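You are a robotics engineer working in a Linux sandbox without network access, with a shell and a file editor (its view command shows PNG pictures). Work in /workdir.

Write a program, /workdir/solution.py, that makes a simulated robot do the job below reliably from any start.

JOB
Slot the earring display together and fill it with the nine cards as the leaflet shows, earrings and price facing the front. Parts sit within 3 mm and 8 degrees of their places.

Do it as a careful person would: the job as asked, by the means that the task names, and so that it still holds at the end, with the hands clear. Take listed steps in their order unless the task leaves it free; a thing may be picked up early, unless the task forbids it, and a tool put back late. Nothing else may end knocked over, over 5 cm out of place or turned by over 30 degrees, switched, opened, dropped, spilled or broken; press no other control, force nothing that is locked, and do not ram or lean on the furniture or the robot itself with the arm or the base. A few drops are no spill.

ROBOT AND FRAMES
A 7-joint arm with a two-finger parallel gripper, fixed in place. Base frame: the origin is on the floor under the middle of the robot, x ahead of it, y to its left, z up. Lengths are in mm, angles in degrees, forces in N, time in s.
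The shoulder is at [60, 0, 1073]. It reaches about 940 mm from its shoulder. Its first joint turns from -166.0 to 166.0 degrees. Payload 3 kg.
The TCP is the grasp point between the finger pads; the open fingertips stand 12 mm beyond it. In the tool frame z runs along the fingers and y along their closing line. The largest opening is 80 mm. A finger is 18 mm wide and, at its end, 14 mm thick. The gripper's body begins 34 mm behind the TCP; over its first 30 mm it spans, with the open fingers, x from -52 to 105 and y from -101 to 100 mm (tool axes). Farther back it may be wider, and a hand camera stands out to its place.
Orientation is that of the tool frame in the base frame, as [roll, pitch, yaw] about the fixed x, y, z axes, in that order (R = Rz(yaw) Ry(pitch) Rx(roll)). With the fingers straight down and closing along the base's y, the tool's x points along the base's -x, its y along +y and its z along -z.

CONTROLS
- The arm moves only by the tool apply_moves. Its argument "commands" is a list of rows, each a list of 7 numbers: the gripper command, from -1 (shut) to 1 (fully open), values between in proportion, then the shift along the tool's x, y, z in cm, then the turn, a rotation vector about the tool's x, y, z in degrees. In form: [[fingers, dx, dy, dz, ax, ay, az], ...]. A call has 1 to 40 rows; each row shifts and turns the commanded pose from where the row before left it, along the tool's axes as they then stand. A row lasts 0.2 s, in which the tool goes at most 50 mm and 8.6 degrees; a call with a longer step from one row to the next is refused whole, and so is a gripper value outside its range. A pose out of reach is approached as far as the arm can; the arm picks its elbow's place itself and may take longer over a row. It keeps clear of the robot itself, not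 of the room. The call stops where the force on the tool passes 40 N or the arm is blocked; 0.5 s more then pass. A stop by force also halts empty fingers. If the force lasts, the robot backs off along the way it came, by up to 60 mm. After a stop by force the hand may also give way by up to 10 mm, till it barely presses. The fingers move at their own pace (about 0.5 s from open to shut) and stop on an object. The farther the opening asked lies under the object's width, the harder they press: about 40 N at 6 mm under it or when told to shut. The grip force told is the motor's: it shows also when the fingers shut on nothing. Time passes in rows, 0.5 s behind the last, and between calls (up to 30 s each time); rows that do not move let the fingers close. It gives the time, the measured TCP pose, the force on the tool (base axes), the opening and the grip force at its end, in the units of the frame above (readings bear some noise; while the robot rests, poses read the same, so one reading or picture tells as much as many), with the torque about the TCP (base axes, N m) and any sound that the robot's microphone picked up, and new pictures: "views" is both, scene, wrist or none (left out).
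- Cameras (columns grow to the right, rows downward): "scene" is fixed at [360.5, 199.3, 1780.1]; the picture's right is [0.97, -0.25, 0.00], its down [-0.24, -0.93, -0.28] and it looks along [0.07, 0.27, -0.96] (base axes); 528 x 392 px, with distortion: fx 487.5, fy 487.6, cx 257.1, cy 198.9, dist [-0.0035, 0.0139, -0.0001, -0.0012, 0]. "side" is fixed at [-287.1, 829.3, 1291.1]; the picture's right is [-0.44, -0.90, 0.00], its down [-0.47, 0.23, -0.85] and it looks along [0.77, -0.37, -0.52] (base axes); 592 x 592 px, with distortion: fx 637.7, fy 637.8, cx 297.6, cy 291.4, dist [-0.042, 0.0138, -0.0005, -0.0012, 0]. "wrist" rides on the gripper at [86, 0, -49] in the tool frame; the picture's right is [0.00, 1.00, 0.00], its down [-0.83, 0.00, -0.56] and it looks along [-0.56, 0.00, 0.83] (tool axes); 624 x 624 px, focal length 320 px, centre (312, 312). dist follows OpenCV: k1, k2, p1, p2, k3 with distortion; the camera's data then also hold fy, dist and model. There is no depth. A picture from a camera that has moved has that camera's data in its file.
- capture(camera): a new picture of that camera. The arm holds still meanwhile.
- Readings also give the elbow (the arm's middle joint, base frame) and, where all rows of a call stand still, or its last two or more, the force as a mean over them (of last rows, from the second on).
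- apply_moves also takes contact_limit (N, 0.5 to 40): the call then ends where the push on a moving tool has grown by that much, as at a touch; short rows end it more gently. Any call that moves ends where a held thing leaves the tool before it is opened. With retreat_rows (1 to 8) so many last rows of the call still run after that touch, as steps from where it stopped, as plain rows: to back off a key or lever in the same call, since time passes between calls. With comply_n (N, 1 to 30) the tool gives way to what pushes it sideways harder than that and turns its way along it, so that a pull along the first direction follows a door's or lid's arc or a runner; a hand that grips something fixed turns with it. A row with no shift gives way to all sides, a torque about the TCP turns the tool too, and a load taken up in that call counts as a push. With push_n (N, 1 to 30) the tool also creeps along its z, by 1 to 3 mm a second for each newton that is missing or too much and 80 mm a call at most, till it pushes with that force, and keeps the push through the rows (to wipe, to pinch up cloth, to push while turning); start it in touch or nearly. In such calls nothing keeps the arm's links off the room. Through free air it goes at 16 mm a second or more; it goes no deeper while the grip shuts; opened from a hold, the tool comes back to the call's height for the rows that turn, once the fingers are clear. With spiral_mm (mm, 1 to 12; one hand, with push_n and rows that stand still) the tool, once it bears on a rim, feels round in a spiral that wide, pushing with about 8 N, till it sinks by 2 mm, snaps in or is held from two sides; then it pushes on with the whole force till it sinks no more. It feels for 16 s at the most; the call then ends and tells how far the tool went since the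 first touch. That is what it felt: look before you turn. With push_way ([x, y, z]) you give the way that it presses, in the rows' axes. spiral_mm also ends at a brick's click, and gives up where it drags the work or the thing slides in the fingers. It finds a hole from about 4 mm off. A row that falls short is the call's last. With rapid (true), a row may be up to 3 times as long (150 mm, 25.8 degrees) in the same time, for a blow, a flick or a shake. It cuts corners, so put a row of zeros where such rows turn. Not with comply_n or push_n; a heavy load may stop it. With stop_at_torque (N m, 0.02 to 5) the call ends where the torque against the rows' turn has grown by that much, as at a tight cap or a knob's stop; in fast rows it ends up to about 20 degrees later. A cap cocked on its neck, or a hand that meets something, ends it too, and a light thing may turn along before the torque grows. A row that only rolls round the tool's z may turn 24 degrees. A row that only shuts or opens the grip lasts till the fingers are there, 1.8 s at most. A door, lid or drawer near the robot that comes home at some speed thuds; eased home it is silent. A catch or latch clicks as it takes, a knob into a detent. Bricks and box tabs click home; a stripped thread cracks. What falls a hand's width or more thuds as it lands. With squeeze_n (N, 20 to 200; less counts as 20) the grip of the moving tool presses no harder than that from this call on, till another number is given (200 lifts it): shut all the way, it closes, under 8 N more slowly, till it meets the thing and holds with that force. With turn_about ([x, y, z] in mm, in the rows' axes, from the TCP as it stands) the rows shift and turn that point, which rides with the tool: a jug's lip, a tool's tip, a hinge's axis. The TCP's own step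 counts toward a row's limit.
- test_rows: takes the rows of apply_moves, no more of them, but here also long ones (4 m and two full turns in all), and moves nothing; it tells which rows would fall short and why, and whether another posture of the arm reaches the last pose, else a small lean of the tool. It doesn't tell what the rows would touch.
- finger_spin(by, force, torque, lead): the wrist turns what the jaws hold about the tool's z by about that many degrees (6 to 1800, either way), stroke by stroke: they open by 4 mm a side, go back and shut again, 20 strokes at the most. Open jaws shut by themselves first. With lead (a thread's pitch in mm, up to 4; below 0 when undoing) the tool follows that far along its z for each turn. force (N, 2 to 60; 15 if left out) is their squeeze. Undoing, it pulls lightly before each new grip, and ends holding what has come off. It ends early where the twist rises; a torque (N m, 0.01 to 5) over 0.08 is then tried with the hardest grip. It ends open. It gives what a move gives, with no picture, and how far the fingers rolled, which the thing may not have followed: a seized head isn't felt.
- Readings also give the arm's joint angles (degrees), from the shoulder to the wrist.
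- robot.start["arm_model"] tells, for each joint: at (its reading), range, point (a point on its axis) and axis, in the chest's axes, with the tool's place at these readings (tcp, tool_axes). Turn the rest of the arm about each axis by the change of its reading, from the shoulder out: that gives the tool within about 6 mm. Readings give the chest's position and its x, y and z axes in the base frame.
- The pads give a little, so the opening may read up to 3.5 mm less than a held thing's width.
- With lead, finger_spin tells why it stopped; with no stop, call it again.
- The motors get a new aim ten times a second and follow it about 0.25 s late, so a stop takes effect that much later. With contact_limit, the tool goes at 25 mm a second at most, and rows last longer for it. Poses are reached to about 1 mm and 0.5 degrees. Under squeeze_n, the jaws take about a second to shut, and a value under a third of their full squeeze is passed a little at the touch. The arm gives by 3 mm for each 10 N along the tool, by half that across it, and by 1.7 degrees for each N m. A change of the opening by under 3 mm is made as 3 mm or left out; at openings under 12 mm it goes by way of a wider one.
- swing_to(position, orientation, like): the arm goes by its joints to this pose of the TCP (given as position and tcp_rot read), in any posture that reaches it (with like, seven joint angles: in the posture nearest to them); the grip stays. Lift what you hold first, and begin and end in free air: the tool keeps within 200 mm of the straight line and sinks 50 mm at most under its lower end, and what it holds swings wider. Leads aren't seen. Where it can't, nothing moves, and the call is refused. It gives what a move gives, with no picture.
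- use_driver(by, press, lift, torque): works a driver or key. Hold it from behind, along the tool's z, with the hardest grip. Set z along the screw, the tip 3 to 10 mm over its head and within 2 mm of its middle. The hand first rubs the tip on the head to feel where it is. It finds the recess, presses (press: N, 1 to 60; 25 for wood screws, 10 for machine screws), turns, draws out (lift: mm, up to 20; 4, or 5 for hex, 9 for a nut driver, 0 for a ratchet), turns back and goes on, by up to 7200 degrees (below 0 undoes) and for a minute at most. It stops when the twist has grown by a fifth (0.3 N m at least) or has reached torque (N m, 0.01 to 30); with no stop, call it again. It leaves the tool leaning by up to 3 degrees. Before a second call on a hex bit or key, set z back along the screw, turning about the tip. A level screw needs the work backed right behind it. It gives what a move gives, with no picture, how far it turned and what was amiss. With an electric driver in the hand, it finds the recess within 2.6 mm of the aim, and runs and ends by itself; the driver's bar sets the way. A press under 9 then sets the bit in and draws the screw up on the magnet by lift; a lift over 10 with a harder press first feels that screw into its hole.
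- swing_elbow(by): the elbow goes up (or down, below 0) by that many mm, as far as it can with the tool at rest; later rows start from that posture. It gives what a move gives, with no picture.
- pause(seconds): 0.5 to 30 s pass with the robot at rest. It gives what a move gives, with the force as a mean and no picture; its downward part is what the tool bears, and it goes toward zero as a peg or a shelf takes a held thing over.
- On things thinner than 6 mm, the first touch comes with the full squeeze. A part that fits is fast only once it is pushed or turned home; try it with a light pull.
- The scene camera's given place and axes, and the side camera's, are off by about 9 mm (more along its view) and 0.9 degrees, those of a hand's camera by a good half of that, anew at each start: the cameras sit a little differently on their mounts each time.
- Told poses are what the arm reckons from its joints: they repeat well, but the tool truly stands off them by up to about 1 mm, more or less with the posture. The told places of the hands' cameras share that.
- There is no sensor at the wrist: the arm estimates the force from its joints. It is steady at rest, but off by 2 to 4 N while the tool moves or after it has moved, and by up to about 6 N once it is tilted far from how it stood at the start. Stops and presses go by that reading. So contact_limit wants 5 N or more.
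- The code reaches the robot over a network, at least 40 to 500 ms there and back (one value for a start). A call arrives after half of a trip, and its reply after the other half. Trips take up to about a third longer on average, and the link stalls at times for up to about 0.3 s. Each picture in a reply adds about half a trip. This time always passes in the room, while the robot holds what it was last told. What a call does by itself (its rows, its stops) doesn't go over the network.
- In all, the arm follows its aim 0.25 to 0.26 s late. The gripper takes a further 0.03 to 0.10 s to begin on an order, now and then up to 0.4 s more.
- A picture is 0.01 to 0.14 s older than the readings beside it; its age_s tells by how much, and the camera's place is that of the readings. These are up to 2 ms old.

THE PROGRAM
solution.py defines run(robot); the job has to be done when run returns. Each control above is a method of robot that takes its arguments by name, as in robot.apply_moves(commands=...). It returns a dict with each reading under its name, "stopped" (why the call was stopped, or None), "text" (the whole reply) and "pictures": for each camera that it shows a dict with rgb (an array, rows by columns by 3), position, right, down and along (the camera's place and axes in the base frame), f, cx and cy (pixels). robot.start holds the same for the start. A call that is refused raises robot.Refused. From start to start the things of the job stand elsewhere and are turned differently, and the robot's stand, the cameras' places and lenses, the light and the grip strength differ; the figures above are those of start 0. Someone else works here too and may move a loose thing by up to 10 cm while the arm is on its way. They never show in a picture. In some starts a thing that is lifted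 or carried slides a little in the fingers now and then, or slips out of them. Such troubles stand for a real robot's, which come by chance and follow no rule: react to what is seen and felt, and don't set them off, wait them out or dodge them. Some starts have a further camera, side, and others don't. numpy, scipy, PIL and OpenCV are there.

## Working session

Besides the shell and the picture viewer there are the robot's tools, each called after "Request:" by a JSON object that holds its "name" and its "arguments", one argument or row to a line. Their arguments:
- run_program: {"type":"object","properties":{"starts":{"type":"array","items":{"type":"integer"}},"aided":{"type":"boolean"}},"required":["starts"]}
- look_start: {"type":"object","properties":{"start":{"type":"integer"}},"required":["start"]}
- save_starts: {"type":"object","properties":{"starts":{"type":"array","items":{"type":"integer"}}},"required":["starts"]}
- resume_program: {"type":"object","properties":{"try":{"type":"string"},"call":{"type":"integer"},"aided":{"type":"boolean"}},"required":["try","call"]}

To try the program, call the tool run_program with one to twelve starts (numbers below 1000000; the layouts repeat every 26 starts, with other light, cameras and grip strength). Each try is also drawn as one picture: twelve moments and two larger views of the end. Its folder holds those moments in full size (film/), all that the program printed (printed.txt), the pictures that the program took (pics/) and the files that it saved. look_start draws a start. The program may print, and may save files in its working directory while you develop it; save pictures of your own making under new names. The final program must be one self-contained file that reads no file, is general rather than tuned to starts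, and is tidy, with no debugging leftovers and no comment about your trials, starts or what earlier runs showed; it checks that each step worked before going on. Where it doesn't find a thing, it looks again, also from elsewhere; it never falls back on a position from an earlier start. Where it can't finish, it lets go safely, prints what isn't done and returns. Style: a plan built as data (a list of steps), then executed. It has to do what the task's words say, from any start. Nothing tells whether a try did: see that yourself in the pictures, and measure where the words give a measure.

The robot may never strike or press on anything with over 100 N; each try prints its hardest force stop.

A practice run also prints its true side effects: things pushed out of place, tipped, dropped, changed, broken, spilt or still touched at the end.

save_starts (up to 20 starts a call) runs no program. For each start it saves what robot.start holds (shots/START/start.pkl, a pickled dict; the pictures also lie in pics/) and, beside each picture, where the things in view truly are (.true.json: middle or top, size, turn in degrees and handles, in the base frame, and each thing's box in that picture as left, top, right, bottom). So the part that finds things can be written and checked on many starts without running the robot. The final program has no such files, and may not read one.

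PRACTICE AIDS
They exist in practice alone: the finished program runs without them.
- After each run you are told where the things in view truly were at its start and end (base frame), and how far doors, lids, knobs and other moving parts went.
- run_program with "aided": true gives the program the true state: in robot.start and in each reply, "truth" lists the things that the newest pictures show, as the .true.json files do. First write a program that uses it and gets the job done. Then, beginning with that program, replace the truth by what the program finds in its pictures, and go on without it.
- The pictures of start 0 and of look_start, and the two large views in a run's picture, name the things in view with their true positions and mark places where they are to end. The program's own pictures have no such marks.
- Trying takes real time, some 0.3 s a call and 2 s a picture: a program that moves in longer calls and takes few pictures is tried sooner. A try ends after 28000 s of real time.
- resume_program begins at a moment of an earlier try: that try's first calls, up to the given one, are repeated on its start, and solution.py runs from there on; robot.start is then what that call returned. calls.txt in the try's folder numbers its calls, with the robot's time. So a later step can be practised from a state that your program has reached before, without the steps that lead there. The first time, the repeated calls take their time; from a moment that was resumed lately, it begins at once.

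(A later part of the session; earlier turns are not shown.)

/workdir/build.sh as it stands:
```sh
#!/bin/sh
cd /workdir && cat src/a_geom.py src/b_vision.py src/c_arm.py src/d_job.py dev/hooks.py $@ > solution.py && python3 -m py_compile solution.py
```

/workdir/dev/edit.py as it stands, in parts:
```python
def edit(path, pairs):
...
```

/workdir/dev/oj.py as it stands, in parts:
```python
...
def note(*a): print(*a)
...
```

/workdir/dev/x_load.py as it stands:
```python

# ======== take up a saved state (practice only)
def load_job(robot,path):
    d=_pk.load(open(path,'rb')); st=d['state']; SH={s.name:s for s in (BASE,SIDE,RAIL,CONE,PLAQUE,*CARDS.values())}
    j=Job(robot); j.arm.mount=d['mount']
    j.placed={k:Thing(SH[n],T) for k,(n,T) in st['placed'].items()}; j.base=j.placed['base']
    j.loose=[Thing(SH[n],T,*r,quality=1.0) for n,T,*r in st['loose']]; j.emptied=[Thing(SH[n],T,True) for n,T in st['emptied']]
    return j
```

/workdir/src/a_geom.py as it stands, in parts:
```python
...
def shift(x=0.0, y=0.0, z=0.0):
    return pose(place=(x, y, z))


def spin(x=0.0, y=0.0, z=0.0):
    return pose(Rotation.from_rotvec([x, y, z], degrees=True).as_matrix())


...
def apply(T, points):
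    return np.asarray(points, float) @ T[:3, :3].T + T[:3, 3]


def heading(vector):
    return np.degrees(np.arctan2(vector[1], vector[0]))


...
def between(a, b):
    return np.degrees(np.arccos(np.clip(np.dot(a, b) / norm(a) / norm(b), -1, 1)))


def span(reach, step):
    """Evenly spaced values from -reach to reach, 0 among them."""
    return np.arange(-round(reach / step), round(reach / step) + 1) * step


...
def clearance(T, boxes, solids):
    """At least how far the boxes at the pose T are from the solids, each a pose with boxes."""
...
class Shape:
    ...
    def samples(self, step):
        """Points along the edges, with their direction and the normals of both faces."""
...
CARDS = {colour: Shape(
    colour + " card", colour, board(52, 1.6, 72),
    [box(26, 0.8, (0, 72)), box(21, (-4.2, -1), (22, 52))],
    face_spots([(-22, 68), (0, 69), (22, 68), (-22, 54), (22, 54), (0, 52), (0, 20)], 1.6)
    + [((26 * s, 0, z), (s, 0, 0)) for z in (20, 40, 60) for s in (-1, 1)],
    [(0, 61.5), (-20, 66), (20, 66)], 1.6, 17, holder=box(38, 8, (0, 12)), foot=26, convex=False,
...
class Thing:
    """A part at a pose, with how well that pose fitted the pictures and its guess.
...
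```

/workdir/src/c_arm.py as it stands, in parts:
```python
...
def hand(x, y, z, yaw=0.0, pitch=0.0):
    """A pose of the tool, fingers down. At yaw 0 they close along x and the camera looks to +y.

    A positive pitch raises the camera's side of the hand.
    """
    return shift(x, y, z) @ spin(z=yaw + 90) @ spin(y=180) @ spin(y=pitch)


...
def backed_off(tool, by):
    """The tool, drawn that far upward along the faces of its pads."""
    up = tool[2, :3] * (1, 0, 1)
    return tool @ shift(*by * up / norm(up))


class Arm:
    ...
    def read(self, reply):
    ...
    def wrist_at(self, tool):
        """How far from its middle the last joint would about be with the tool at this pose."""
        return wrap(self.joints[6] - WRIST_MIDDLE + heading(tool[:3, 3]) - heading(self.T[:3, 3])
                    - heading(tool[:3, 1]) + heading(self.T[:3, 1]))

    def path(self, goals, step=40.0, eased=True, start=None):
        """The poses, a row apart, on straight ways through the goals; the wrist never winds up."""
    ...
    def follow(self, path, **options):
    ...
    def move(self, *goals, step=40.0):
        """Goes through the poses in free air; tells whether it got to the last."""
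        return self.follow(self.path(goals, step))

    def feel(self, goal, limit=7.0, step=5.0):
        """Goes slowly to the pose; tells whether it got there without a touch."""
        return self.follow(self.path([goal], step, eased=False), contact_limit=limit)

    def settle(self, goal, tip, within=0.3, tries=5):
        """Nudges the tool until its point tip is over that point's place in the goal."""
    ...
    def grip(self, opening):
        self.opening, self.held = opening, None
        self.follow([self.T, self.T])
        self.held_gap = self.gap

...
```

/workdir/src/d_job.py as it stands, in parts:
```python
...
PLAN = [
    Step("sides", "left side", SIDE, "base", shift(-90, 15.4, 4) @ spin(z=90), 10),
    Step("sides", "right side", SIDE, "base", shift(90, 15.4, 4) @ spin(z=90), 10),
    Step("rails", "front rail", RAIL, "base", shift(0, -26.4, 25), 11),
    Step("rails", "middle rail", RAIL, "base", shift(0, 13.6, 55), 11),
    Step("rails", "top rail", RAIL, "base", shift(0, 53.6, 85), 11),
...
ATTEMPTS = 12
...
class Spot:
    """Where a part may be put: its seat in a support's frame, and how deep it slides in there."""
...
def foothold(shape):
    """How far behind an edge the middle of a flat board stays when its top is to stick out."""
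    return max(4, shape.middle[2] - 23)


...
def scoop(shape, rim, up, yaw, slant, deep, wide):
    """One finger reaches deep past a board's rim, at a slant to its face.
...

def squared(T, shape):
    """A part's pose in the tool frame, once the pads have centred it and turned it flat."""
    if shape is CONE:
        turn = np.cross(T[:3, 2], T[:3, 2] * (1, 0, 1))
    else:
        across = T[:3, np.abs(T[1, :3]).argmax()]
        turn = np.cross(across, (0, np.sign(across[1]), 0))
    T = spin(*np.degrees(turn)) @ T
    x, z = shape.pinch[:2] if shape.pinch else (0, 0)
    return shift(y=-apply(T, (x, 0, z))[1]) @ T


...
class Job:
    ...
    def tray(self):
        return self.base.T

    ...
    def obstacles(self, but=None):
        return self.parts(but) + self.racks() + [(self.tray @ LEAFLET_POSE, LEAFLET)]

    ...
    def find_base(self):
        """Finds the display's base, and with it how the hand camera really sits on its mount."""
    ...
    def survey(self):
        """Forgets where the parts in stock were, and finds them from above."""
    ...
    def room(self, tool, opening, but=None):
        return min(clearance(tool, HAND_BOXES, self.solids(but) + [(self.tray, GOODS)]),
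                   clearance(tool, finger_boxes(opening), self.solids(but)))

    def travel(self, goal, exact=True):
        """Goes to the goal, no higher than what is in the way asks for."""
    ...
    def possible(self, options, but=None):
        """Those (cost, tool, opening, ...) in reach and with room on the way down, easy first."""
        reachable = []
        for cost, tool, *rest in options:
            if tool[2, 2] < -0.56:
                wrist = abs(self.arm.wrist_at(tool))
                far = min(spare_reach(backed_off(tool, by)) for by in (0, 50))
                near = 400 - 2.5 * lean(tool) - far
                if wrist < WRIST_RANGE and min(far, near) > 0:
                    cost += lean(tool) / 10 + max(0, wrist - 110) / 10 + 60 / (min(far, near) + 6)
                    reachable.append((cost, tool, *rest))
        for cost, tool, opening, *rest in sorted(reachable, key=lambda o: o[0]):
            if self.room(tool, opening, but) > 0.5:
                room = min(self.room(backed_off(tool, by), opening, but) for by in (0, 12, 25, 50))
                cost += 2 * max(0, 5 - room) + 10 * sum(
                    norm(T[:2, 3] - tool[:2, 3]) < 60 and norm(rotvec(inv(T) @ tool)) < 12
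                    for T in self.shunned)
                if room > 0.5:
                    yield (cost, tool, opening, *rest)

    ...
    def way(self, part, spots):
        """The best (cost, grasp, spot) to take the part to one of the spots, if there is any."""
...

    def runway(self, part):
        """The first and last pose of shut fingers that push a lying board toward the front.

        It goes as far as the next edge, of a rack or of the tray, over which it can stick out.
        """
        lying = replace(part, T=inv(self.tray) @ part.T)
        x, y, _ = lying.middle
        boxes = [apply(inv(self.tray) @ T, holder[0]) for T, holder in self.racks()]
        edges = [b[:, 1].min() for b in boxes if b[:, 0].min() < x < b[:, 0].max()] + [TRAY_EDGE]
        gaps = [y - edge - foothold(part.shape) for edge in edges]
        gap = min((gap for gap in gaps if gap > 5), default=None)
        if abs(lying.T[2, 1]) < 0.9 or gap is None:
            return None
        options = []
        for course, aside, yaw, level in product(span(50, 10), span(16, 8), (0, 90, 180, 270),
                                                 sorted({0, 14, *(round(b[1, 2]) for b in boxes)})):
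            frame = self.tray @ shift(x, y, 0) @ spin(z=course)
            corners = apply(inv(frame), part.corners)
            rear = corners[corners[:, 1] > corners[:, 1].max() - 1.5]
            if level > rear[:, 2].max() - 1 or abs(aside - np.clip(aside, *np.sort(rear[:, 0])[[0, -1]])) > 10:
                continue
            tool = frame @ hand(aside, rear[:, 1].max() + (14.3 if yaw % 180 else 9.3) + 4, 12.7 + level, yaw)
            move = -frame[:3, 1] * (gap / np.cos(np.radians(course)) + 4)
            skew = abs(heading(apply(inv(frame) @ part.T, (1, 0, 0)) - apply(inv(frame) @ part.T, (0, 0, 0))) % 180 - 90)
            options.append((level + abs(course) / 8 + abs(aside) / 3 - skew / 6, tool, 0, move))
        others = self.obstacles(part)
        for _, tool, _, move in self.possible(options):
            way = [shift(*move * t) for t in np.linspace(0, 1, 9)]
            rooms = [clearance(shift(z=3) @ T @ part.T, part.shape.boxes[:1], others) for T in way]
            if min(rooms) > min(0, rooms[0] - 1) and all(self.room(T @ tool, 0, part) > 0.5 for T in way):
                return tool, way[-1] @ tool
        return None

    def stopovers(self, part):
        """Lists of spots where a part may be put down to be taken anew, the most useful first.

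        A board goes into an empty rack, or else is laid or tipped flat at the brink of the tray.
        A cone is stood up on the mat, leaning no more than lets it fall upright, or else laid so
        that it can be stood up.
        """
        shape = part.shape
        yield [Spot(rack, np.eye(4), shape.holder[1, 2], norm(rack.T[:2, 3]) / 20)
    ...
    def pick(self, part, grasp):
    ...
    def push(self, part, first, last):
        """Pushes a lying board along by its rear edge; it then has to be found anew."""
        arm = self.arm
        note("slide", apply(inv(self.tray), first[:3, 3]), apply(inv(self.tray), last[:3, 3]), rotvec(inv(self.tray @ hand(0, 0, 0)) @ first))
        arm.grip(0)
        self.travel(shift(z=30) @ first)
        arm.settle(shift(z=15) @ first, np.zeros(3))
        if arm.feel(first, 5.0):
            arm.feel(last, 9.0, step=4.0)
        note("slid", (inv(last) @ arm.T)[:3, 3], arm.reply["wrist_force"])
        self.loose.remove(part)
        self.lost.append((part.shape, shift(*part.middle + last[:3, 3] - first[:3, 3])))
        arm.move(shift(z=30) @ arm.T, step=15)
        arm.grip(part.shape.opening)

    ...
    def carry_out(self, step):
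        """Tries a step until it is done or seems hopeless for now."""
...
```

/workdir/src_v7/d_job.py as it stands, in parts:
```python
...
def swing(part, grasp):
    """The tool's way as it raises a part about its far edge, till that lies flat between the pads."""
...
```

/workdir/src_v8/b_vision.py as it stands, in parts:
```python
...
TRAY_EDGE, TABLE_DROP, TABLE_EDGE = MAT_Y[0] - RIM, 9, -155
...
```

```bash
cd /workdir && python3 - <<'EOF'
import sys; sys.path.insert(0,'dev')
from edit import edit
edit('src/d_job.py',[
('''            if self.room(tool, opening, but) > 0.5:
''','''            if self.room(tool, opening, but) > 0:
'''),
('''                if room > 0.5:
''','''                if room > 0:
'''),
])
EOF
cat > /tmp/x4.py <<'EOF'

def run(robot):
    job=load_job(robot,'/workdir/runs/027_start0/s114.pkl'); arm=job.arm
    arm.move(shift(z=60)@arm.T)
    step=next(s for s in PLAN if s.shape is CARDS['black'] and s.name not in job.placed)
    job.loose=[t for t in job.loose if t.astray or t.shape is not step.shape]
    job.missing=lambda shape,m=job.missing: m(shape)-2*(shape is step.shape)
    global ATTEMPTS; ATTEMPTS=4
    note('==',step.name); note('MISHAP','start'); job.carry_out(step)
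EOF
./build.sh dev/x_load.py /tmp/x4.py
```

```text
(no output)
```

Request:
{"name": "resume_program", "arguments": {
  "try": "027_start0",
  "call": 340,
  "aided": true
}}

```text
start 0: the program ran to its end; ended at 860 s after 51 calls; force stops 0; side effects: none; picture: runs/044_start0/film.png
truly, at the start (base frame, mm): stepped side middle [289.0, 720.0, 805.0], turned -135.0 degrees; stepped side middle [320.0, 752.0, 805.0], turned -135.0 degrees; slotted rail middle [192.0, 619.0, 769.0], turned -44.0 degrees; pink display card middle [582.0, 343.0, 795.0], turned -45.0 degrees; teal display card middle [636.0, 289.0, 795.0], turned -45.0 degrees; black display card middle [689.0, 236.0, 795.0], turned -45.0 degrees; slotted rail middle [223.0, 651.0, 769.0], turned -46.0 degrees; teal display card middle [671.0, 325.0, 795.0], turned -45.0 degrees; black display card middle [725.0, 271.0, 795.0], turned -45.0 degrees; pink display card middle [618.0, 378.0, 795.0], turned -45.0 degrees; slotted rail middle [255.0, 682.0, 769.0], turned -45.0 degrees; black display card middle [760.0, 307.0, 795.0], turned -45.0 degrees; pink display card middle [653.0, 414.0, 795.0], turned -45.0 degrees; teal display card middle [707.0, 360.0, 795.0], turned -45.0 degrees; price plaque middle [603.0, 257.0, 776.0], turned -45.0 degrees; ring cone middle [448.0, 322.0, 784.0], turned 126.0 degrees
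truly, at the end (base frame, mm): stepped side middle [396.0, 565.0, 809.0], turned -45.0 degrees; stepped side middle [523.0, 437.0, 809.0], turned -45.0 degrees; slotted rail middle [430.0, 471.0, 794.0], turned -45.0 degrees; pink display card middle [521.0, 340.0, 766.0], turned 5.0 degrees; teal display card middle [530.0, 348.0, 771.0], turned 20.0 degrees; black display card middle [593.0, 273.0, 770.0], turned -45.0 degrees; slotted rail middle [458.0, 500.0, 824.0], turned -45.0 degrees; teal display card middle [427.0, 468.0, 830.0], turned -45.0 degrees; black display card middle [477.0, 418.0, 830.0], turned -45.0 degrees; pink display card middle [377.0, 518.0, 830.0], turned -45.0 degrees; slotted rail middle [255.0, 682.0, 769.0], turned -45.0 degrees; black display card middle [758.0, 304.0, 795.0], turned -45.0 degrees; pink display card middle [652.0, 412.0, 795.0], turned -45.0 degrees; teal display card middle [705.0, 358.0, 795.0], turned -45.0 degrees; price plaque middle [399.0, 442.0, 780.0], turned -45.0 degrees; ring cone middle [446.0, 321.0, 784.0], turned 126.0 degrees
black card of the front row: the fingers missed the black card
```

```bash
cd /workdir && ./rc.sh '044_*'; tail -5 runs/044_start0/log.txt | cut -c1-150
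```

```text
## 044_start0
black front: [s0]!start G(3 11 72)(0 -.8 -.6)l35 [c13]gap0.0 [s3]!fingers missed black card G(0 -0 68)(0  -1)l5 [c32]gap0.9 in4 h-1 CHECK0.9/4/0.97
[s10 c42] in (0.0 0.0) (-0.2 -0.2 3.9)
[s10 c45] home 0 0.37 (0.3 0.3 -1.3)
[s11 c48] track (-0.1 0.3 0.2) (-0.0 -0.0 0.0) 1.00
[s13 c52] look (71.3 -26.2 34.9) (4.3 -0.0 -0.2) 0.97
[s13 c52] check 0.90 4.32 0.97
```

```bash
cd /workdir && head -22 runs/044_start0/log.txt | cut -c1-170; grep -E "^c(9|10|11|12|13) " runs/044_start0/replies.txt | cut -c1-330
```

```text
[s0 c2] == black card of the front row
[s0 c2] MISHAP start
[s0 c2] grasp (3.0 10.6 71.9) (-0.0 -0.8 -0.6) 35.08 15.39 49.66
[s3 c8] look (256.2 -15.9 12.6) (0.1 -0.0 0.1) 0.96
[s3 c13] grip 0.00 (0.7 -53.5 -25.2) (-0.3 0.0 -1.2)
[s3 c15] MISHAP the fingers missed the black card
[s4 c18] track (-0.1 0.1 0.2) (0.1 -0.0 0.0) 1.00
[s5 c21] found rail (-271.8 -1.4 0.3) 0.97
[s6 c23] found pink card (198.7 97.3 0.0) 0.98
[s6 c23] found teal card (274.8 95.1 -0.1) 0.98
[s6 c23] found black card (350.1 44.5 -0.1) 0.99
[s6 c23] found cone (118.7 -120.2 -0.2) 0.98
[s6 c23] found cone (394.3 -40.6 -0.3) 0.91
[s6 c23] grasp (0.0 -0.0 67.5) (-0.0 0.0 -1.0) 5.27 17 0
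[s8 c28] look (350.3 44.3 -0.2) (0.0 -0.0 -0.1) 0.96
[s8 c32] grip 0.90 (-0.3 -0.8 0.3) (-0.4 0.2 -0.3)
[s9 c34] in hand (-0.0 1.3 -0.3) (1.2 -0.1 -0.1) 0.93 0.93
[s10 c36] in hand (-0.0 0.4 -0.0) (0.0 0.1 -0.0) 0.96 0.96
[s10 c36] track (0.3 -0.1 -0.0) (0.0 -0.0 -0.0) 1.00
[s10 c36] support (1.3 0.0 -0.1) (-0.0 0.0 0.0) 0.99
[s10 c42] in (0.0 0.0) (-0.2 -0.2 3.9)
[s10 c45] home 0 0.37 (0.3 0.3 -1.3)
c9 t: 777.8 | position: [547.1, 224.9, 822.2] | tcp_rot: [-144.6, 0.0, -45.5] | wrist_force: [-0.1, 0.8, 1.5] | ft_torque: [-0.3, 0.16, 0.04] | finger_gap: 15.0 | grasp_force: 0.1 | joint angles: [7.2, 29.6, 6.2, 142.1, -35.8, -26.7, -85.8] | elbow: [283.9, 37.0, 1307.0] | joints allow a turn about the tool's z of: [300.0, -140.
c10 t: 778.8 | position: [562.7, 240.8, 790.8] | tcp_rot: [-145.2, -0.2, -45.4] | wrist_force: [-0.3, 0.3, 0.0] | ft_torque: [-0.32, -0.02, -0.06] | finger_gap: 15.0 | grasp_force: 0.1 | joint angles: [10.7, 36.1, 4.8, 136.6, -32.5, -27.0, -87.4] | elbow: [307.0, 54.0, 1280.0] | joints allow a turn about the tool's z of: [300.0,
c11 t: 780.0 | position: [567.9, 245.5, 782.3] | tcp_rot: [-144.4, -0.4, -45.4] | wrist_force: [-1.0, -0.1, 0.4] | ft_torque: [-0.18, -0.03, -0.16] | finger_gap: 15.0 | grasp_force: 0.0 | joint angles: [12.1, 38.2, 4.0, 134.9, -31.1, -28.3, -88.2] | elbow: [313.0, 60.1, 1269.9] | joints allow a turn about the tool's z of: [300.0
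c12 t: 783.1 | position: [588.5, 265.5, 833.3] | tcp_rot: [-145.0, -0.2, -45.5] | wrist_force: [-0.4, 0.0, -1.2] | ft_torque: [-0.27, -0.01, 0.0] | finger_gap: 15.0 | grasp_force: 0.1 | joint angles: [6.0, 32.0, 11.2, 132.7, -36.5, -18.6, -82.6] | elbow: [292.8, 40.9, 1297.9] | joints allow a turn about the tool's z of: [320.0, 
c13 t: 784.1 | position: [588.7, 265.3, 833.3] | tcp_rot: [-144.9, -0.2, -45.5] | wrist_force: [-0.3, 0.0, -1.2] | mean force: [-0.29, 0.03, -1.26] | ft_torque: [-0.25, -0.01, 0.0] | finger_gap: 0.0 | grasp_force: 31.0 | joint angles: [6.0, 32.0, 11.2, 132.7, -36.5, -18.6, -82.6] | elbow: [292.8, 40.9, 1297.9] | joints allow a t
```

```bash
cd /workdir && cat > /tmp/x5.py <<'EOF'

def run(robot):
    job=Job(robot); job.find_base(); job.survey(); arm=job.arm; tray=job.tray; B=inv(tray); shape=CARDS['black']; X=_X
    def card():
        r=robot.capture(camera='wrist'); t=min((t for t in r['truth'] if 'black' in t['name']),key=lambda t:norm(t['centre']-arm.T[:3,3])); return apply(B,t['centre']).round(1),t['tilt'],(t['yaw']-heading(tray[:3,0])+45)%90-45
    def tip(held,face):
        T=tray@shift(X,-72,0)@spin(x=20)@spin(z=180*face); job.travel(shift(z=15)@T@inv(held)); arm.feel(shift(z=-8)@T@inv(held),step=3.0); arm.grip(30); arm.move(shift(z=60)@arm.T)
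    def lying(face):
        c,tilt,a=card(); return Thing(shape,tray@shift(c[0],c[1],c[2]+0.5)@spin(z=a)@spin(x=90)@spin(z=180*face)@shift(z=-36),astray=True),c,tilt
    part=min((t for t in job.loose if t.shape is shape),key=lambda t:apply(B,t.middle)[1]); job.pick(part,job.way(part,[Spot(job.base,shift(0,-15,14))])[1]); face=_V[0][2]; tip(arm.held.T,face)
    for k,(slant,deep,_,wide) in enumerate(_V):
        tag=''
        for _ in range(2):
            p,c,tilt=lying(face)
            if c[1]>-119:
                job.loose.append(p); w=job.runway(p)
                if not w: print('no runway',c,tilt); return
                job.push(p,*w); tag+='p%.0f '%c[1]
        p,c,tilt=lying(face)
        if c[1]>-118 or tilt<87: print(tag,'bad place',c,tilt); return
        up=1-2*face; g=min((scoop(shape,shift(3,0,72),up,yaw,slant,deep,wide) for yaw in (90,270)),key=lambda g:abs(arm.wrist_at(p.T@g.T))); T=p.T@g.T
        arm.opening=g.opening; job.travel(backed_off(T,50)); arm.move(backed_off(T,20)); arm.settle(backed_off(T,20),np.zeros(3),0.6); arm.feel(T); miss=(inv(T)@arm.T)[:3,3]; th=[]
        for part_ in (g.swing[:2],g.swing[2:4],g.swing[4:]):
            arm.follow([arm.T]+[p.T@S for S in part_],contact_limit=8.0); c2,t2,_=card(); th.append('%d/%.0f'%(90-t2,c2[1]-c[1]))
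        arm.grip(0); st=arm.stopped; arm.move(shift(z=30)@arm.T,step=10); c2,tilt,_=card(); z=apply(inv(arm.T),apply(tray,c2))[2]; ok=z<50 and arm.gap>0.05
        print(tag,c,(slant,deep,face,wide),miss.round(1),*th,'gap',arm.gap,'depth %.1f'%(48-z) if ok else 'MISS',st or '',flush=True)
        if ok and k+1<len(_V):
            held=shift(z=z)@inv(shift(3,0,72)@hand(0,0,-36,90 if g.held[1,1]*inv(hand(0,0,0,90))[1,1]>0 else 270)); face=_V[k+1][2]; tip(held,face)
_X=372
_V=[(47,10,0,0),(55,7,0,0),(55,4.5,0,0),(55,2.7,0,0),(59,7,0,0),(47,7,0,1),(47,7,1,0),(55,7,1,0),(47,4.5,1,0),(38,7,1,0)]
EOF
./build.sh /tmp/x5.py
```

```text
(no output)
```

Request:
{"name": "run_program", "arguments": {
  "starts": [11],
  "aided": true
}}

```text
start 11: the program ran to its end; ended at 436 s after 324 calls; force stops 0; side effects: none; picture: runs/045_start11/film.png
truly, at the start (base frame, mm): stepped side middle [430.0, 649.0, 805.0], turned -135.0 degrees; stepped side middle [462.0, 681.0, 805.0], turned -135.0 degrees; slotted rail middle [333.0, 548.0, 769.0], turned -44.0 degrees; pink display card middle [724.0, 272.0, 795.0], turned -45.0 degrees; teal display card middle [777.0, 219.0, 795.0], turned -45.0 degrees; black display card middle [831.0, 165.0, 795.0], turned -45.0 degrees; slotted rail middle [365.0, 580.0, 769.0], turned -46.0 degrees; teal display card middle [813.0, 254.0, 795.0], turned -45.0 degrees; black display card middle [866.0, 201.0, 795.0], turned -45.0 degrees; pink display card middle [759.0, 308.0, 795.0], turned -45.0 degrees; slotted rail middle [397.0, 612.0, 769.0], turned -45.0 degrees; black display card middle [901.0, 236.0, 795.0], turned -45.0 degrees; pink display card middle [795.0, 343.0, 795.0], turned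 -45.0 degrees; teal display card middle [848.0, 289.0, 795.0], turned -45.0 degrees; price plaque middle [745.0, 186.0, 776.0], turned -45.0 degrees; ring cone middle [734.0, 151.0, 784.0], turned 175.0 degrees
truly, at the end (base frame, mm): stepped side middle [430.0, 649.0, 805.0], turned -135.0 degrees; stepped side middle [462.0, 681.0, 805.0], turned -135.0 degrees; slotted rail middle [333.0, 548.0, 769.0], turned -44.0 degrees; pink display card middle [723.0, 271.0, 795.0], turned -45.0 degrees; teal display card middle [777.0, 218.0, 795.0], turned -45.0 degrees; black display card middle [763.0, 75.0, 762.0], turned 123.0 degrees; slotted rail middle [365.0, 580.0, 769.0], turned -46.0 degrees; teal display card middle [812.0, 253.0, 795.0], turned -45.0 degrees; black display card middle [866.0, 200.0, 795.0], turned -45.0 degrees; pink display card middle [759.0, 307.0, 795.0], turned -45.0 degrees; slotted rail middle [397.0, 612.0, 769.0], turned -45.0 degrees; black display card middle [901.0, 235.0, 795.0], turned -45.0 degrees; pink display card middle [794.0, 342.0, 795.0], turned -45.0 degrees; teal display card middle [847.0, 289.0, 795.0], turned -45.0 degrees; price plaque middle [745.0, 186.0, 776.0], turned -45.0 degrees; ring cone middle [734.0, 151.0, 784.0], turned 175.0 degrees
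p-110  [ 364.3 -119.7    3.4] (47, 10, 0, 0) [ 0.4 -0.3  0.2] 8/1 18/4 40/9 gap 0.7 depth 11.6 
p-111  [ 363.6 -119.     3.4] (55, 7, 0, 0) [ 0.2  0.1 -0.6] 8/1 21/6 45/16 gap 0.7 depth 6.9 
p-110  [ 366.4 -119.     3.4] (55, 4.5, 0, 0) [-0.1  0.3  0.1] 8/2 21/7 0/7 gap 0.0 MISS 
p-112  [ 362.2 -121.9    3.4] (55, 2.7, 0, 0) [ 0.7  0.8 -0.1] 9/1 0/4 0/4 gap 0.0 MISS 
p-118  [ 359.3 -121.9    3.4] (59, 7, 0, 0) [-1.5  0.1  0.5] 7/3 20/7 45/18 gap 0.3 depth 5.8 
p-108  [ 359.3 -120.5    3.4] (47, 7, 0, 1) [ 0.7 -0.2 -0.1] 2/2 6/3 15/7 gap 0.7 depth 7.3 
p-110 p-115  [ 365.7 -122.6    3.4] (47, 7, 1, 0) [ 0.4  0.9 -0.3] 0/4 0/4 0/4 gap 0.0 MISS 
 [ 366.4 -119.     3.4] (55, 7, 1, 0) [ 0.8  0.1 -0. ] 0/2 0/2 0/2 gap 0.0 MISS 
p-117  [ 365.  -123.3    3.4] (47, 4.5, 1, 0) [ 0.3  0.4 -0.2] 6/4 0/5 0/5 gap 0.0 MISS 
p-118  [ 364.3 -124.     3.4] (38, 7, 1, 0) [-0.3 -0.   0.1] -3/4 0/4 0/4 gap 0.0 MISS
```

```bash
cd /workdir && ls runs/045_start11/pics | tail -3; python3 -c "
from PIL import Image; import glob
f=sorted(glob.glob('runs/045_start11/pics/*wrist.png'))
ims=[Image.open(f[i]).rotate(180).resize((400,400)) for i in (-6,-5,-1)]
W=Image.new('RGB',(1200,400))
for i,m in enumerate(ims): W.paste(m,(400*i,0))
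W.save('v1.png')"
```

```text
358_wrist.png
361_wrist.json
361_wrist.png
```

View /workdir/v1.png

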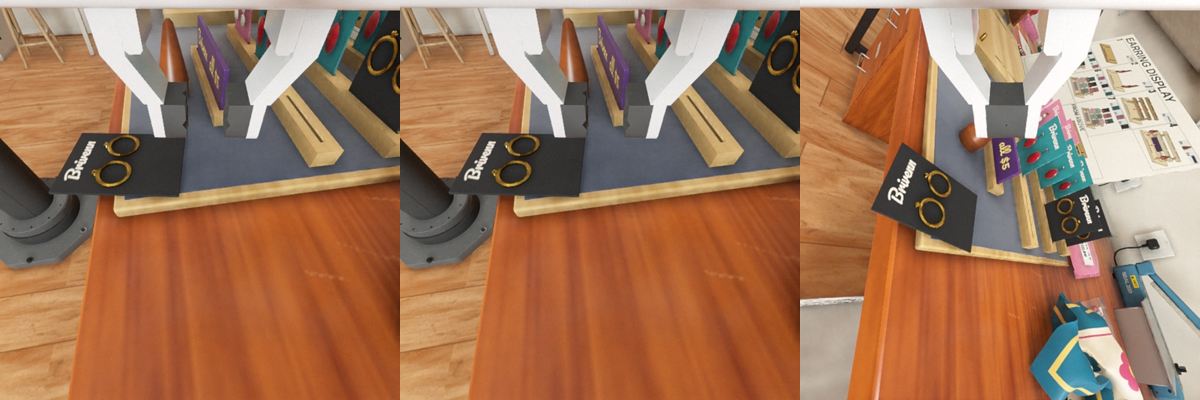

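```bash
cd /workdir && sed -i 's/tray@shift(c\[0\],c\[1\],c\[2\]+0.5)/tray@shift(c[0],c[1],0.8 if face else 4.2)/; s/^_V=.*/_V=[(63,7,0,0),(67,7,0,0),(63,5.5,0,0),(67,5.5,0,0),(71,7,0,0),(59,5.5,0,0),(71,5.5,0,0),(55,7,0,0),(59,7,1,0),(63,7,1,0),(67,7,1,0),(55,5.5,1,0),(47,7,1,0)]/' /tmp/x5.py && sed -i 's/    part=min((t for t in job.loose/    job.loose=[t for t in job.loose]; part=min((t for t in job.loose/' /tmp/x5.py && python3 - <<'EOF'
s=open('/tmp/x5.py').read()
s=s.replace("up=1-2*face; g=min(","up=1-2*face; g=min(").replace("        if ok and k+1<len(_V):","        if not ok and k+1<len(_V) and _V[k+1][2]!=face: print('stuck on face'); return\n        if ok and k+1<len(_V):")
open('/tmp/x5.py','w').write(s)
EOF
./build.sh /tmp/x5.py
```

```text
(no output)
```

Request:
{"name": "run_program", "arguments": {
  "starts": [11],
  "aided": true
}}

```text
start 11: the program ran to its end; ended at 104 s after 55 calls; force stops 0; side effects: none; picture: runs/046_start11/film.png
truly, at the start (base frame, mm): stepped side middle [430.0, 649.0, 805.0], turned -135.0 degrees; stepped side middle [462.0, 681.0, 805.0], turned -135.0 degrees; slotted rail middle [333.0, 548.0, 769.0], turned -44.0 degrees; pink display card middle [724.0, 272.0, 795.0], turned -45.0 degrees; teal display card middle [777.0, 219.0, 795.0], turned -45.0 degrees; black display card middle [831.0, 165.0, 795.0], turned -45.0 degrees; slotted rail middle [365.0, 580.0, 769.0], turned -46.0 degrees; teal display card middle [813.0, 254.0, 795.0], turned -45.0 degrees; black display card middle [866.0, 201.0, 795.0], turned -45.0 degrees; pink display card middle [759.0, 308.0, 795.0], turned -45.0 degrees; slotted rail middle [397.0, 612.0, 769.0], turned -45.0 degrees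; black display card middle [901.0, 236.0, 795.0], turned -45.0 degrees; pink display card middle [795.0, 343.0, 795.0], turned -45.0 degrees; teal display card middle [848.0, 289.0, 795.0], turned -45.0 degrees; price plaque middle [745.0, 186.0, 776.0], turned -45.0 degrees; ring cone middle [734.0, 151.0, 784.0], turned 175.0 degrees
truly, at the end (base frame, mm): stepped side middle [430.0, 649.0, 805.0], turned -135.0 degrees; stepped side middle [462.0, 681.0, 805.0], turned -135.0 degrees; slotted rail middle [333.0, 548.0, 769.0], turned -44.0 degrees; pink display card middle [724.0, 272.0, 795.0], turned -45.0 degrees; teal display card middle [777.0, 218.0, 795.0], turned -45.0 degrees; black display card middle [772.0, 79.0, 762.0], turned -45.0 degrees; slotted rail middle [365.0, 580.0, 769.0], turned -46.0 degrees; teal display card middle [812.0, 254.0, 795.0], turned -45.0 degrees; black display card middle [866.0, 200.0, 795.0], turned -45.0 degrees; pink display card middle [759.0, 307.0, 795.0], turned -45.0 degrees; slotted rail middle [397.0, 612.0, 769.0], turned -45.0 degrees; black display card middle [901.0, 236.0, 795.0], turned -45.0 degrees; pink display card middle [794.0, 343.0, 795.0], turned -45.0 degrees; teal display card middle [848.0, 289.0, 795.0], turned -45.0 degrees; price plaque middle [745.0, 186.0, 776.0], turned -45.0 degrees; ring cone middle [734.0, 151.0, 784.0], turned 175.0 degrees
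p-111 p-111  bad place [ 369.3 -110.6    3.3] 90
```

```bash
cd /workdir && grep -A2 "slide" runs/046_start11/log.txt | cut -c1-170; grep -A1 "slide" runs/045_start11/log.txt | cut -c1-170 | head -8;  grep -E "^c(4[1-6]) " runs/046_start11/replies.txt | cut -c1-150,380-700
```

```text
[s11 c33] slide (395.2 -56.0 12.7) (391.9 -74.3 12.7) (-0.0 0.0 -80.0)
[s11 c41] slid (-0.7 -18.3 0.2) (-0.8 0.1 2.7)
[s11 c43] slide (395.2 -56.0 12.7) (391.9 -74.3 12.7) (-0.0 0.0 -80.0)
[s11 c51] slid (0.1 -18.0 -0.1) (-0.8 -0.9 1.9)
[s11 c34] slide (396.5 -55.9 12.7) (393.2 -74.3 12.7) (0.0 0.0 100.0)
[s11 c43] slid (0.4 0.0 -0.3) (1.2 -0.4 -0.9)
[s11 c60] slide (395.8 -56.7 12.7) (392.7 -74.3 12.7) (0.0 0.0 100.0)
[s11 c66] slid (1.0 0.2 -0.2) (-0.1 0.1 0.3)
[s11 c83] slide (398.0 -55.9 12.7) (394.7 -74.3 12.7) (0.0 0.0 100.0)
[s11 c90] slid (0.6 0.4 -0.2) (-0.3 1.3 0.3)
[s11 c101] slide (391.6 -61.3 12.7) (388.6 -78.2 12.7) (0.0 0.0 100.0)
[s11 c110] slid (0.4 0.6 -0.4) (1.0 1.2 1.5)
c41 t: 91.2 | position: [828.3, 99.7, 771.2] | tcp_rot: [179.7, -0.1, -55.1] | wrist_force: [-0.8, 0.1, 2.7] | ft_torque: [-0.04, 0.01, -0.11] | fingeaxes: [[1.0, 0.0, 0.0], [0.0, 1.0, 0.0], [0.0, 0.0, 1.0]] | stopped in row 4: the force on the tool changed by as much as was asked; the commanded pose now lies on the row's line, as far along as the tool got
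c42 t: 92.4 | position: [828.6, 99.7, 800.8] | tcp_rot: [179.7, -0.1, -55.1] | wrist_force: [-0.7, -1.0, -0.7] | ft_torque: [0.07, 0.0, -0.08] | fingeaxes: [[1.0, 0.0, 0.0], [0.0, 1.0, 0.0], [0.0, 0.0, 1.0]]
c43 t: 93.4 | position: [828.6, 99.8, 800.9] | tcp_rot: [179.7, -0.1, -55.1] | wrist_force: [-0.7, -1.1, -0.6] | mean force: [-0.72, -1.09, -0.56] | fosition: [-0.0, -0.0, 1073.0] | chest axes: [[1.0, 0.0, 0.0], [0.0, 1.0, 0.0], [0.0, 0.0, 1.0]]
c44 t: 94.7 | position: [828.7, 99.8, 801.0] | tcp_rot: [179.7, -0.1, -55.1] | wrist_force: [-0.8, -1.1, -0.6] | mean force: [-0.73, -1.09, -0.56] | fosition: [-0.0, -0.0, 1073.0] | chest axes: [[1.0, 0.0, 0.0], [0.0, 1.0, 0.0], [0.0, 0.0, 1.0]]
c45 t: 95.8 | position: [829.4, 99.1, 802.4] | tcp_rot: [-179.8, 0.0, -55.1] | wrist_force: [-1.4, -0.4, -0.5] | ft_torque: [-0.05, 0.02, -0.23] | fint axes: [[1.0, 0.0, 0.0], [0.0, 1.0, 0.0], [0.0, 0.0, 1.0]]
c46 t: 96.7 | position: [828.6, 99.1, 789.9] | tcp_rot: [-179.9, 0.0, -55.1] | wrist_force: [0.0, 0.1, 1.3] | ft_torque: [-0.06, 0.05, 0.07] | finger_es: [[1.0, 0.0, 0.0], [0.0, 1.0, 0.0], [0.0, 0.0, 1.0]]
```

```bash
cd /workdir && python3 - <<'EOF'
import sys; sys.path.insert(0,'dev')
from edit import edit
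edit('src/d_job.py',[
(('''    def runway(self, part):''','''    def stopovers('''),
'''    def runway(self, part):
        """The first and last pose of shut fingers that push a lying board toward the front.

        It goes as far as the next edge, of a rack or of the tray, over which it can stick out.
        """
        lying = replace(part, T=inv(self.tray) @ part.T)
        x, y, _ = lying.middle
        racks = [np.sort(apply(inv(self.tray) @ T, boxes[0]), 0) for T, boxes in self.racks()]
        edges = [low[1] for low, high in racks if low[0] < x < high[0]] + [TRAY_EDGE]
        gaps = [y - edge - foothold(part.shape) for edge in edges]
        gap = min((gap for gap in gaps if gap > 5), default=0)
        if abs(lying.T[2, 1]) < 0.9 or not gap:
            return None
        options = [(cost + abs(way[0]) * 5, self.tray @ tool, 0,
                    self.tray[:3, :3] @ way * (slack - gap / way[1]))
                   for cost, tool, way, slack in pushers(lying) if way[1] < -0.5]
        others = self.obstacles(part)
        for _, tool, _, move in self.possible(options):
            way = [shift(*move * t) for t in np.linspace(0, 1, 9)]
            rooms = [clearance(shift(z=3) @ T @ part.T, part.shape.boxes[:1], others) for T in way]
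            if min(rooms) > min(0, rooms[0] - 1) and all(self.room(T @ tool, 0, part) > 0 for T in way):
                return tool, way[-1] @ tool
        return None

'''),
('''def squared(T, shape):''','''def pushers(part):
    """Ways to push a lying board about through its middle, with the fingertips on the mat or
    on a level with a rack or the base: (cost, tool, direction, distance to the first touch)."""
    points, _, normals, faces = part.shape.samples(8)
    upper = faces @ part.T[2, :3] > 0.5
    for point, normal in zip(apply(part.T, points[upper]), normals[upper] @ part.T[:3, :3].T):
        for veer, level in product(span(20, 10), (0, 10, 12, 14)):
            way = apply(spin(z=heading(part.middle - point) + veer), (1, 0, 0))
            glance = between(way, -normal * (1, 1, 0))
            if glance > 35 or level > point[2] - 1.2:
                continue
            start = shift(*(point - 21 * way)[:2], level + 0.5) @ spin(z=heading(normal))
            for yaw, pitch in product(range(0, 360, 30), span(25, 25)):
                a, b = np.radians((yaw, pitch))
                bulk = (14.3 * abs(np.cos(a)) + 9.3 * abs(np.sin(a))) / np.cos(np.radians(glance))
                yield (level / 3 + (abs(veer) + abs(pitch)) / 4 + glance / 8 + 4 * bool(yaw % 90),
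                       start @ hand(0, 0, 12 * np.cos(b) + 9.3 * abs(np.sin(b)), yaw, pitch),
                       way, 21 - bulk)


def squared(T, shape):'''),
('''        if arm.feel(first, 5.0):
''','''        if arm.feel(first) or arm.T[2, 3] < first[2, 3] + 1:
'''),
])
EOF
python3 dev/lies.py 023_start0 023_start32 027_start0 027_start32 | grep -v grasp;  ./build.sh /tmp/x5.py
```

```text
023_start0 92 teal card [265.  -0.  15.] [ -0. -10.  -0.] 12   push [258.  56.  24.] [265.   0.  24.] 7.0s
023_start32 61 pink card [187. -60.   6.] [ 8. -6.  1.] 12   no pink card can be taken
027_start0 61 pink card [156. -54.   9.] [ 7. -7. -1.] 12   push [142.   7.  25.] [160. -67.  25.] 4.3s
027_start0 86 teal card [159. -42.  13.] [ 9. -4. -2.] 12   push [164.   6.  27.] [154. -83.  27.] 4.2s
027_start0 156 pink card [166.  38.  16.] [  0. -10.  -0.] 12   push [186.  94.  27.] [172.  52.  27.] 6.5s
027_start0 323 teal card [159. -42.  14.] [ 9. -4. -2.] 12   push [165.   6.  27.] [154. -83.  27.] 4.0s
027_start32 456 teal card [129.   9.  34.] [-3. -0.  9.] 12   no teal card can be taken
```

Request:
{"name": "run_program", "arguments": {
  "starts": [11],
  "aided": true
}}

```text
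start 11: the program ran to its end; ended at 307 s after 250 calls; force stops 0; side effects: none; picture: runs/047_start11/film.png
truly, at the start (base frame, mm): stepped side middle [430.0, 649.0, 805.0], turned -135.0 degrees; stepped side middle [462.0, 681.0, 805.0], turned -135.0 degrees; slotted rail middle [333.0, 548.0, 769.0], turned -44.0 degrees; pink display card middle [724.0, 272.0, 795.0], turned -45.0 degrees; teal display card middle [777.0, 219.0, 795.0], turned -45.0 degrees; black display card middle [831.0, 165.0, 795.0], turned -45.0 degrees; slotted rail middle [365.0, 580.0, 769.0], turned -46.0 degrees; teal display card middle [813.0, 254.0, 795.0], turned -45.0 degrees; black display card middle [866.0, 201.0, 795.0], turned -45.0 degrees; pink display card middle [759.0, 308.0, 795.0], turned -45.0 degrees; slotted rail middle [397.0, 612.0, 769.0], turned -45.0 degrees; black display card middle [901.0, 236.0, 795.0], turned -45.0 degrees; pink display card middle [795.0, 343.0, 795.0], turned -45.0 degrees; teal display card middle [848.0, 289.0, 795.0], turned -45.0 degrees; price plaque middle [745.0, 186.0, 776.0], turned -45.0 degrees; ring cone middle [734.0, 151.0, 784.0], turned 175.0 degrees
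truly, at the end (base frame, mm): stepped side middle [430.0, 649.0, 805.0], turned -135.0 degrees; stepped side middle [462.0, 681.0, 805.0], turned -135.0 degrees; slotted rail middle [333.0, 548.0, 769.0], turned -44.0 degrees; pink display card middle [723.0, 271.0, 795.0], turned -45.0 degrees; teal display card middle [777.0, 218.0, 795.0], turned -45.0 degrees; black display card middle [771.0, 80.0, 762.0], turned -43.0 degrees; slotted rail middle [365.0, 580.0, 769.0], turned -46.0 degrees; teal display card middle [812.0, 253.0, 795.0], turned -45.0 degrees; black display card middle [865.0, 200.0, 795.0], turned -45.0 degrees; pink display card middle [759.0, 307.0, 795.0], turned -45.0 degrees; slotted rail middle [397.0, 612.0, 769.0], turned -45.0 degrees; black display card middle [901.0, 235.0, 795.0], turned -45.0 degrees; pink display card middle [794.0, 342.0, 795.0], turned -45.0 degrees; teal display card middle [847.0, 289.0, 795.0], turned -45.0 degrees; price plaque middle [745.0, 186.0, 776.0], turned -45.0 degrees; ring cone middle [734.0, 151.0, 784.0], turned 175.0 degrees
p-110  [ 372.8 -122.9    2.9] (63, 7, 0, 0) [0.5 0.5 0.9] 10/3 20/9 0/8 gap 0.0 MISS 
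p-115  [ 373.5 -123.6    2.9] (67, 7, 0, 0) [ 0.1 -0.2 -0. ] 9/2 0/8 0/8 gap 0.0 MISS 
p-116  [ 372.1 -123.6    2.9] (63, 5.5, 0, 0) [-0.8 -0.4 -0. ] 9/2 0/6 0/6 gap 0.0 MISS 
p-117  [ 372.1 -123.6    2.9] (67, 5.5, 0, 0) [-0.4  0.  -0.1] 10/1 22/8 0/6 gap 0.0 MISS 
p-117  [ 372.8 -124.3    2.9] (71, 7, 0, 0) [-0.5 -0.7 -0.1] 9/2 0/8 0/8 gap 0.0 MISS 
p-117  [ 370.7 -123.6    2.9] (59, 5.5, 0, 0) [-0.4  0.5  0.6] 9/2 13/6 0/6 gap 0.0 MISS 
p-117  [ 369.3 -123.6    2.9] (71, 5.5, 0, 0) [-0.4  0.2  0.4] 9/1 0/5 0/5 gap 0.0 MISS 
p-119 p-119  [ 368.5 -118.7    2.9] (55, 7, 0, 0) [ 0.1  0.2 -0.5] 6/4 0/8 0/8 gap 0.0 MISS 
stuck on face
```

```bash
cd /workdir && python3 - <<'EOF'
s=open('/tmp/x5.py').read()
s=s.replace("for part_ in (g.swing[:2],g.swing[2:4],g.swing[4:]):","for part_ in (g.swing,):")
s=s.replace("0.8 if face else 4.2)","c[2]-2.4 if face else c[2]+0.8)").replace("if c[1]>-119:","if c[1]>-119.9:").replace("w=job.runway(p)","p.T=p.T@shift(z=-0.01); w=job.runway(p)")
s=s[:s.index('_V=[')]+"_V=[(63,9,0,0),(71,9,0,0),(78,9,0,0),(63,7.5,0,0),(71,7.5,0,0),(78,7.5,0,0),(55,7,0,0),(47,5,0,0),(71,11,0,0),(55,9,0,0),(63,9,1,0),(71,9,1,0),(78,9,1,0),(55,7,1,0)]\n"
s=s.replace("                if not w: print('no runway',c,tilt); return","                if not w: job.loose.remove(p); break")
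open('/tmp/x5.py','w').write(s)
EOF
./build.sh /tmp/x5.py
```

```text
(no output)
```

Request:
{"name": "run_program", "arguments": {
  "starts": [11],
  "aided": true
}}

```text
start 11: the program ran to its end; ended at 405 s after 292 calls; force stops 1, the hardest at 40 N; side effects: none; picture: runs/048_start11/film.png
truly, at the start (base frame, mm): stepped side middle [430.0, 649.0, 805.0], turned -135.0 degrees; stepped side middle [462.0, 681.0, 805.0], turned -135.0 degrees; slotted rail middle [333.0, 548.0, 769.0], turned -44.0 degrees; pink display card middle [724.0, 272.0, 795.0], turned -45.0 degrees; teal display card middle [777.0, 219.0, 795.0], turned -45.0 degrees; black display card middle [831.0, 165.0, 795.0], turned -45.0 degrees; slotted rail middle [365.0, 580.0, 769.0], turned -46.0 degrees; teal display card middle [813.0, 254.0, 795.0], turned -45.0 degrees; black display card middle [866.0, 201.0, 795.0], turned -45.0 degrees; pink display card middle [759.0, 308.0, 795.0], turned -45.0 degrees; slotted rail middle [397.0, 612.0, 769.0], turned -45.0 degrees; black display card middle [901.0, 236.0, 795.0], turned -45.0 degrees; pink display card middle [795.0, 343.0, 795.0], turned -45.0 degrees; teal display card middle [848.0, 289.0, 795.0], turned -45.0 degrees; price plaque middle [745.0, 186.0, 776.0], turned -45.0 degrees; ring cone middle [734.0, 151.0, 784.0], turned 175.0 degrees
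truly, at the end (base frame, mm): stepped side middle [430.0, 649.0, 805.0], turned -135.0 degrees; stepped side middle [462.0, 681.0, 805.0], turned -135.0 degrees; slotted rail middle [333.0, 548.0, 769.0], turned -44.0 degrees; pink display card middle [723.0, 271.0, 795.0], turned -45.0 degrees; teal display card middle [777.0, 218.0, 795.0], turned -45.0 degrees; black display card middle [774.0, 78.0, 762.0], turned 135.0 degrees; slotted rail middle [365.0, 580.0, 769.0], turned -46.0 degrees; teal display card middle [812.0, 253.0, 795.0], turned -45.0 degrees; black display card middle [865.0, 200.0, 795.0], turned -45.0 degrees; pink display card middle [759.0, 307.0, 795.0], turned -45.0 degrees; slotted rail middle [397.0, 612.0, 769.0], turned -45.0 degrees; black display card middle [901.0, 235.0, 795.0], turned -45.0 degrees; pink display card middle [794.0, 342.0, 795.0], turned -45.0 degrees; teal display card middle [847.0, 289.0, 795.0], turned -45.0 degrees; price plaque middle [745.0, 186.0, 776.0], turned -45.0 degrees; ring cone middle [734.0, 151.0, 784.0], turned 175.0 degrees
p-112  [ 372.9 -123.3    2.2] (63, 9, 0, 0) [-0.4  0.2  0.7] 46/21 gap 0.7 depth 8.0 
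p-110  [ 372.9 -123.3    2.2] (71, 9, 0, 0) [ 0.4 -0.   0.1] 47/24 gap 0.7 depth 11.6 
p-110  [ 372.9 -123.3    2.2] (78, 9, 0, 0) [-0.5  0.7  0.6] 0/6 gap 0.0 MISS 
p-117  [ 372.2 -124.     2.2] (63, 7.5, 0, 0) [-0.  -0.1  1.3] 48/20 gap 0.7 depth 7.3 
p-109  [ 371.5 -124.7    2.2] (71, 7.5, 0, 0) [-0.7 -0.6  0.4] 50/23 gap 0.7 depth 10.3 
p-110  [ 372.9 -123.3    2.2] (78, 7.5, 0, 0) [0.3 0.2 0.1] 0/7 gap 0.0 MISS 
p-116  [ 372.2 -124.     2.2] (55, 7, 0, 0) [ 0.2 -0.5 -0.2] 46/15 gap 0.7 depth 8.0 
p-111  [ 372.9 -123.3    2.2] (47, 5, 0, 0) [-0.1  0.2  0.1] 41/12 gap 0.3 depth 5.4 
p-111  [ 372.9 -123.3    2.2] (71, 11, 0, 0) [0.2 0.3 0.2] 41/26 gap 0.7 depth 12.3 stopped in row 1: the force on the tool passed its limit at 40 N (the readings are from after the stop); the commanded pose is now the measured one
p-110  [ 372.9 -123.3    2.2] (55, 9, 0, 0) [ 0.1 -0.   0.3] 46/14 gap 0.7 depth 10.0 
 bad place [ 371.5 -110.6    2.2] 90
```

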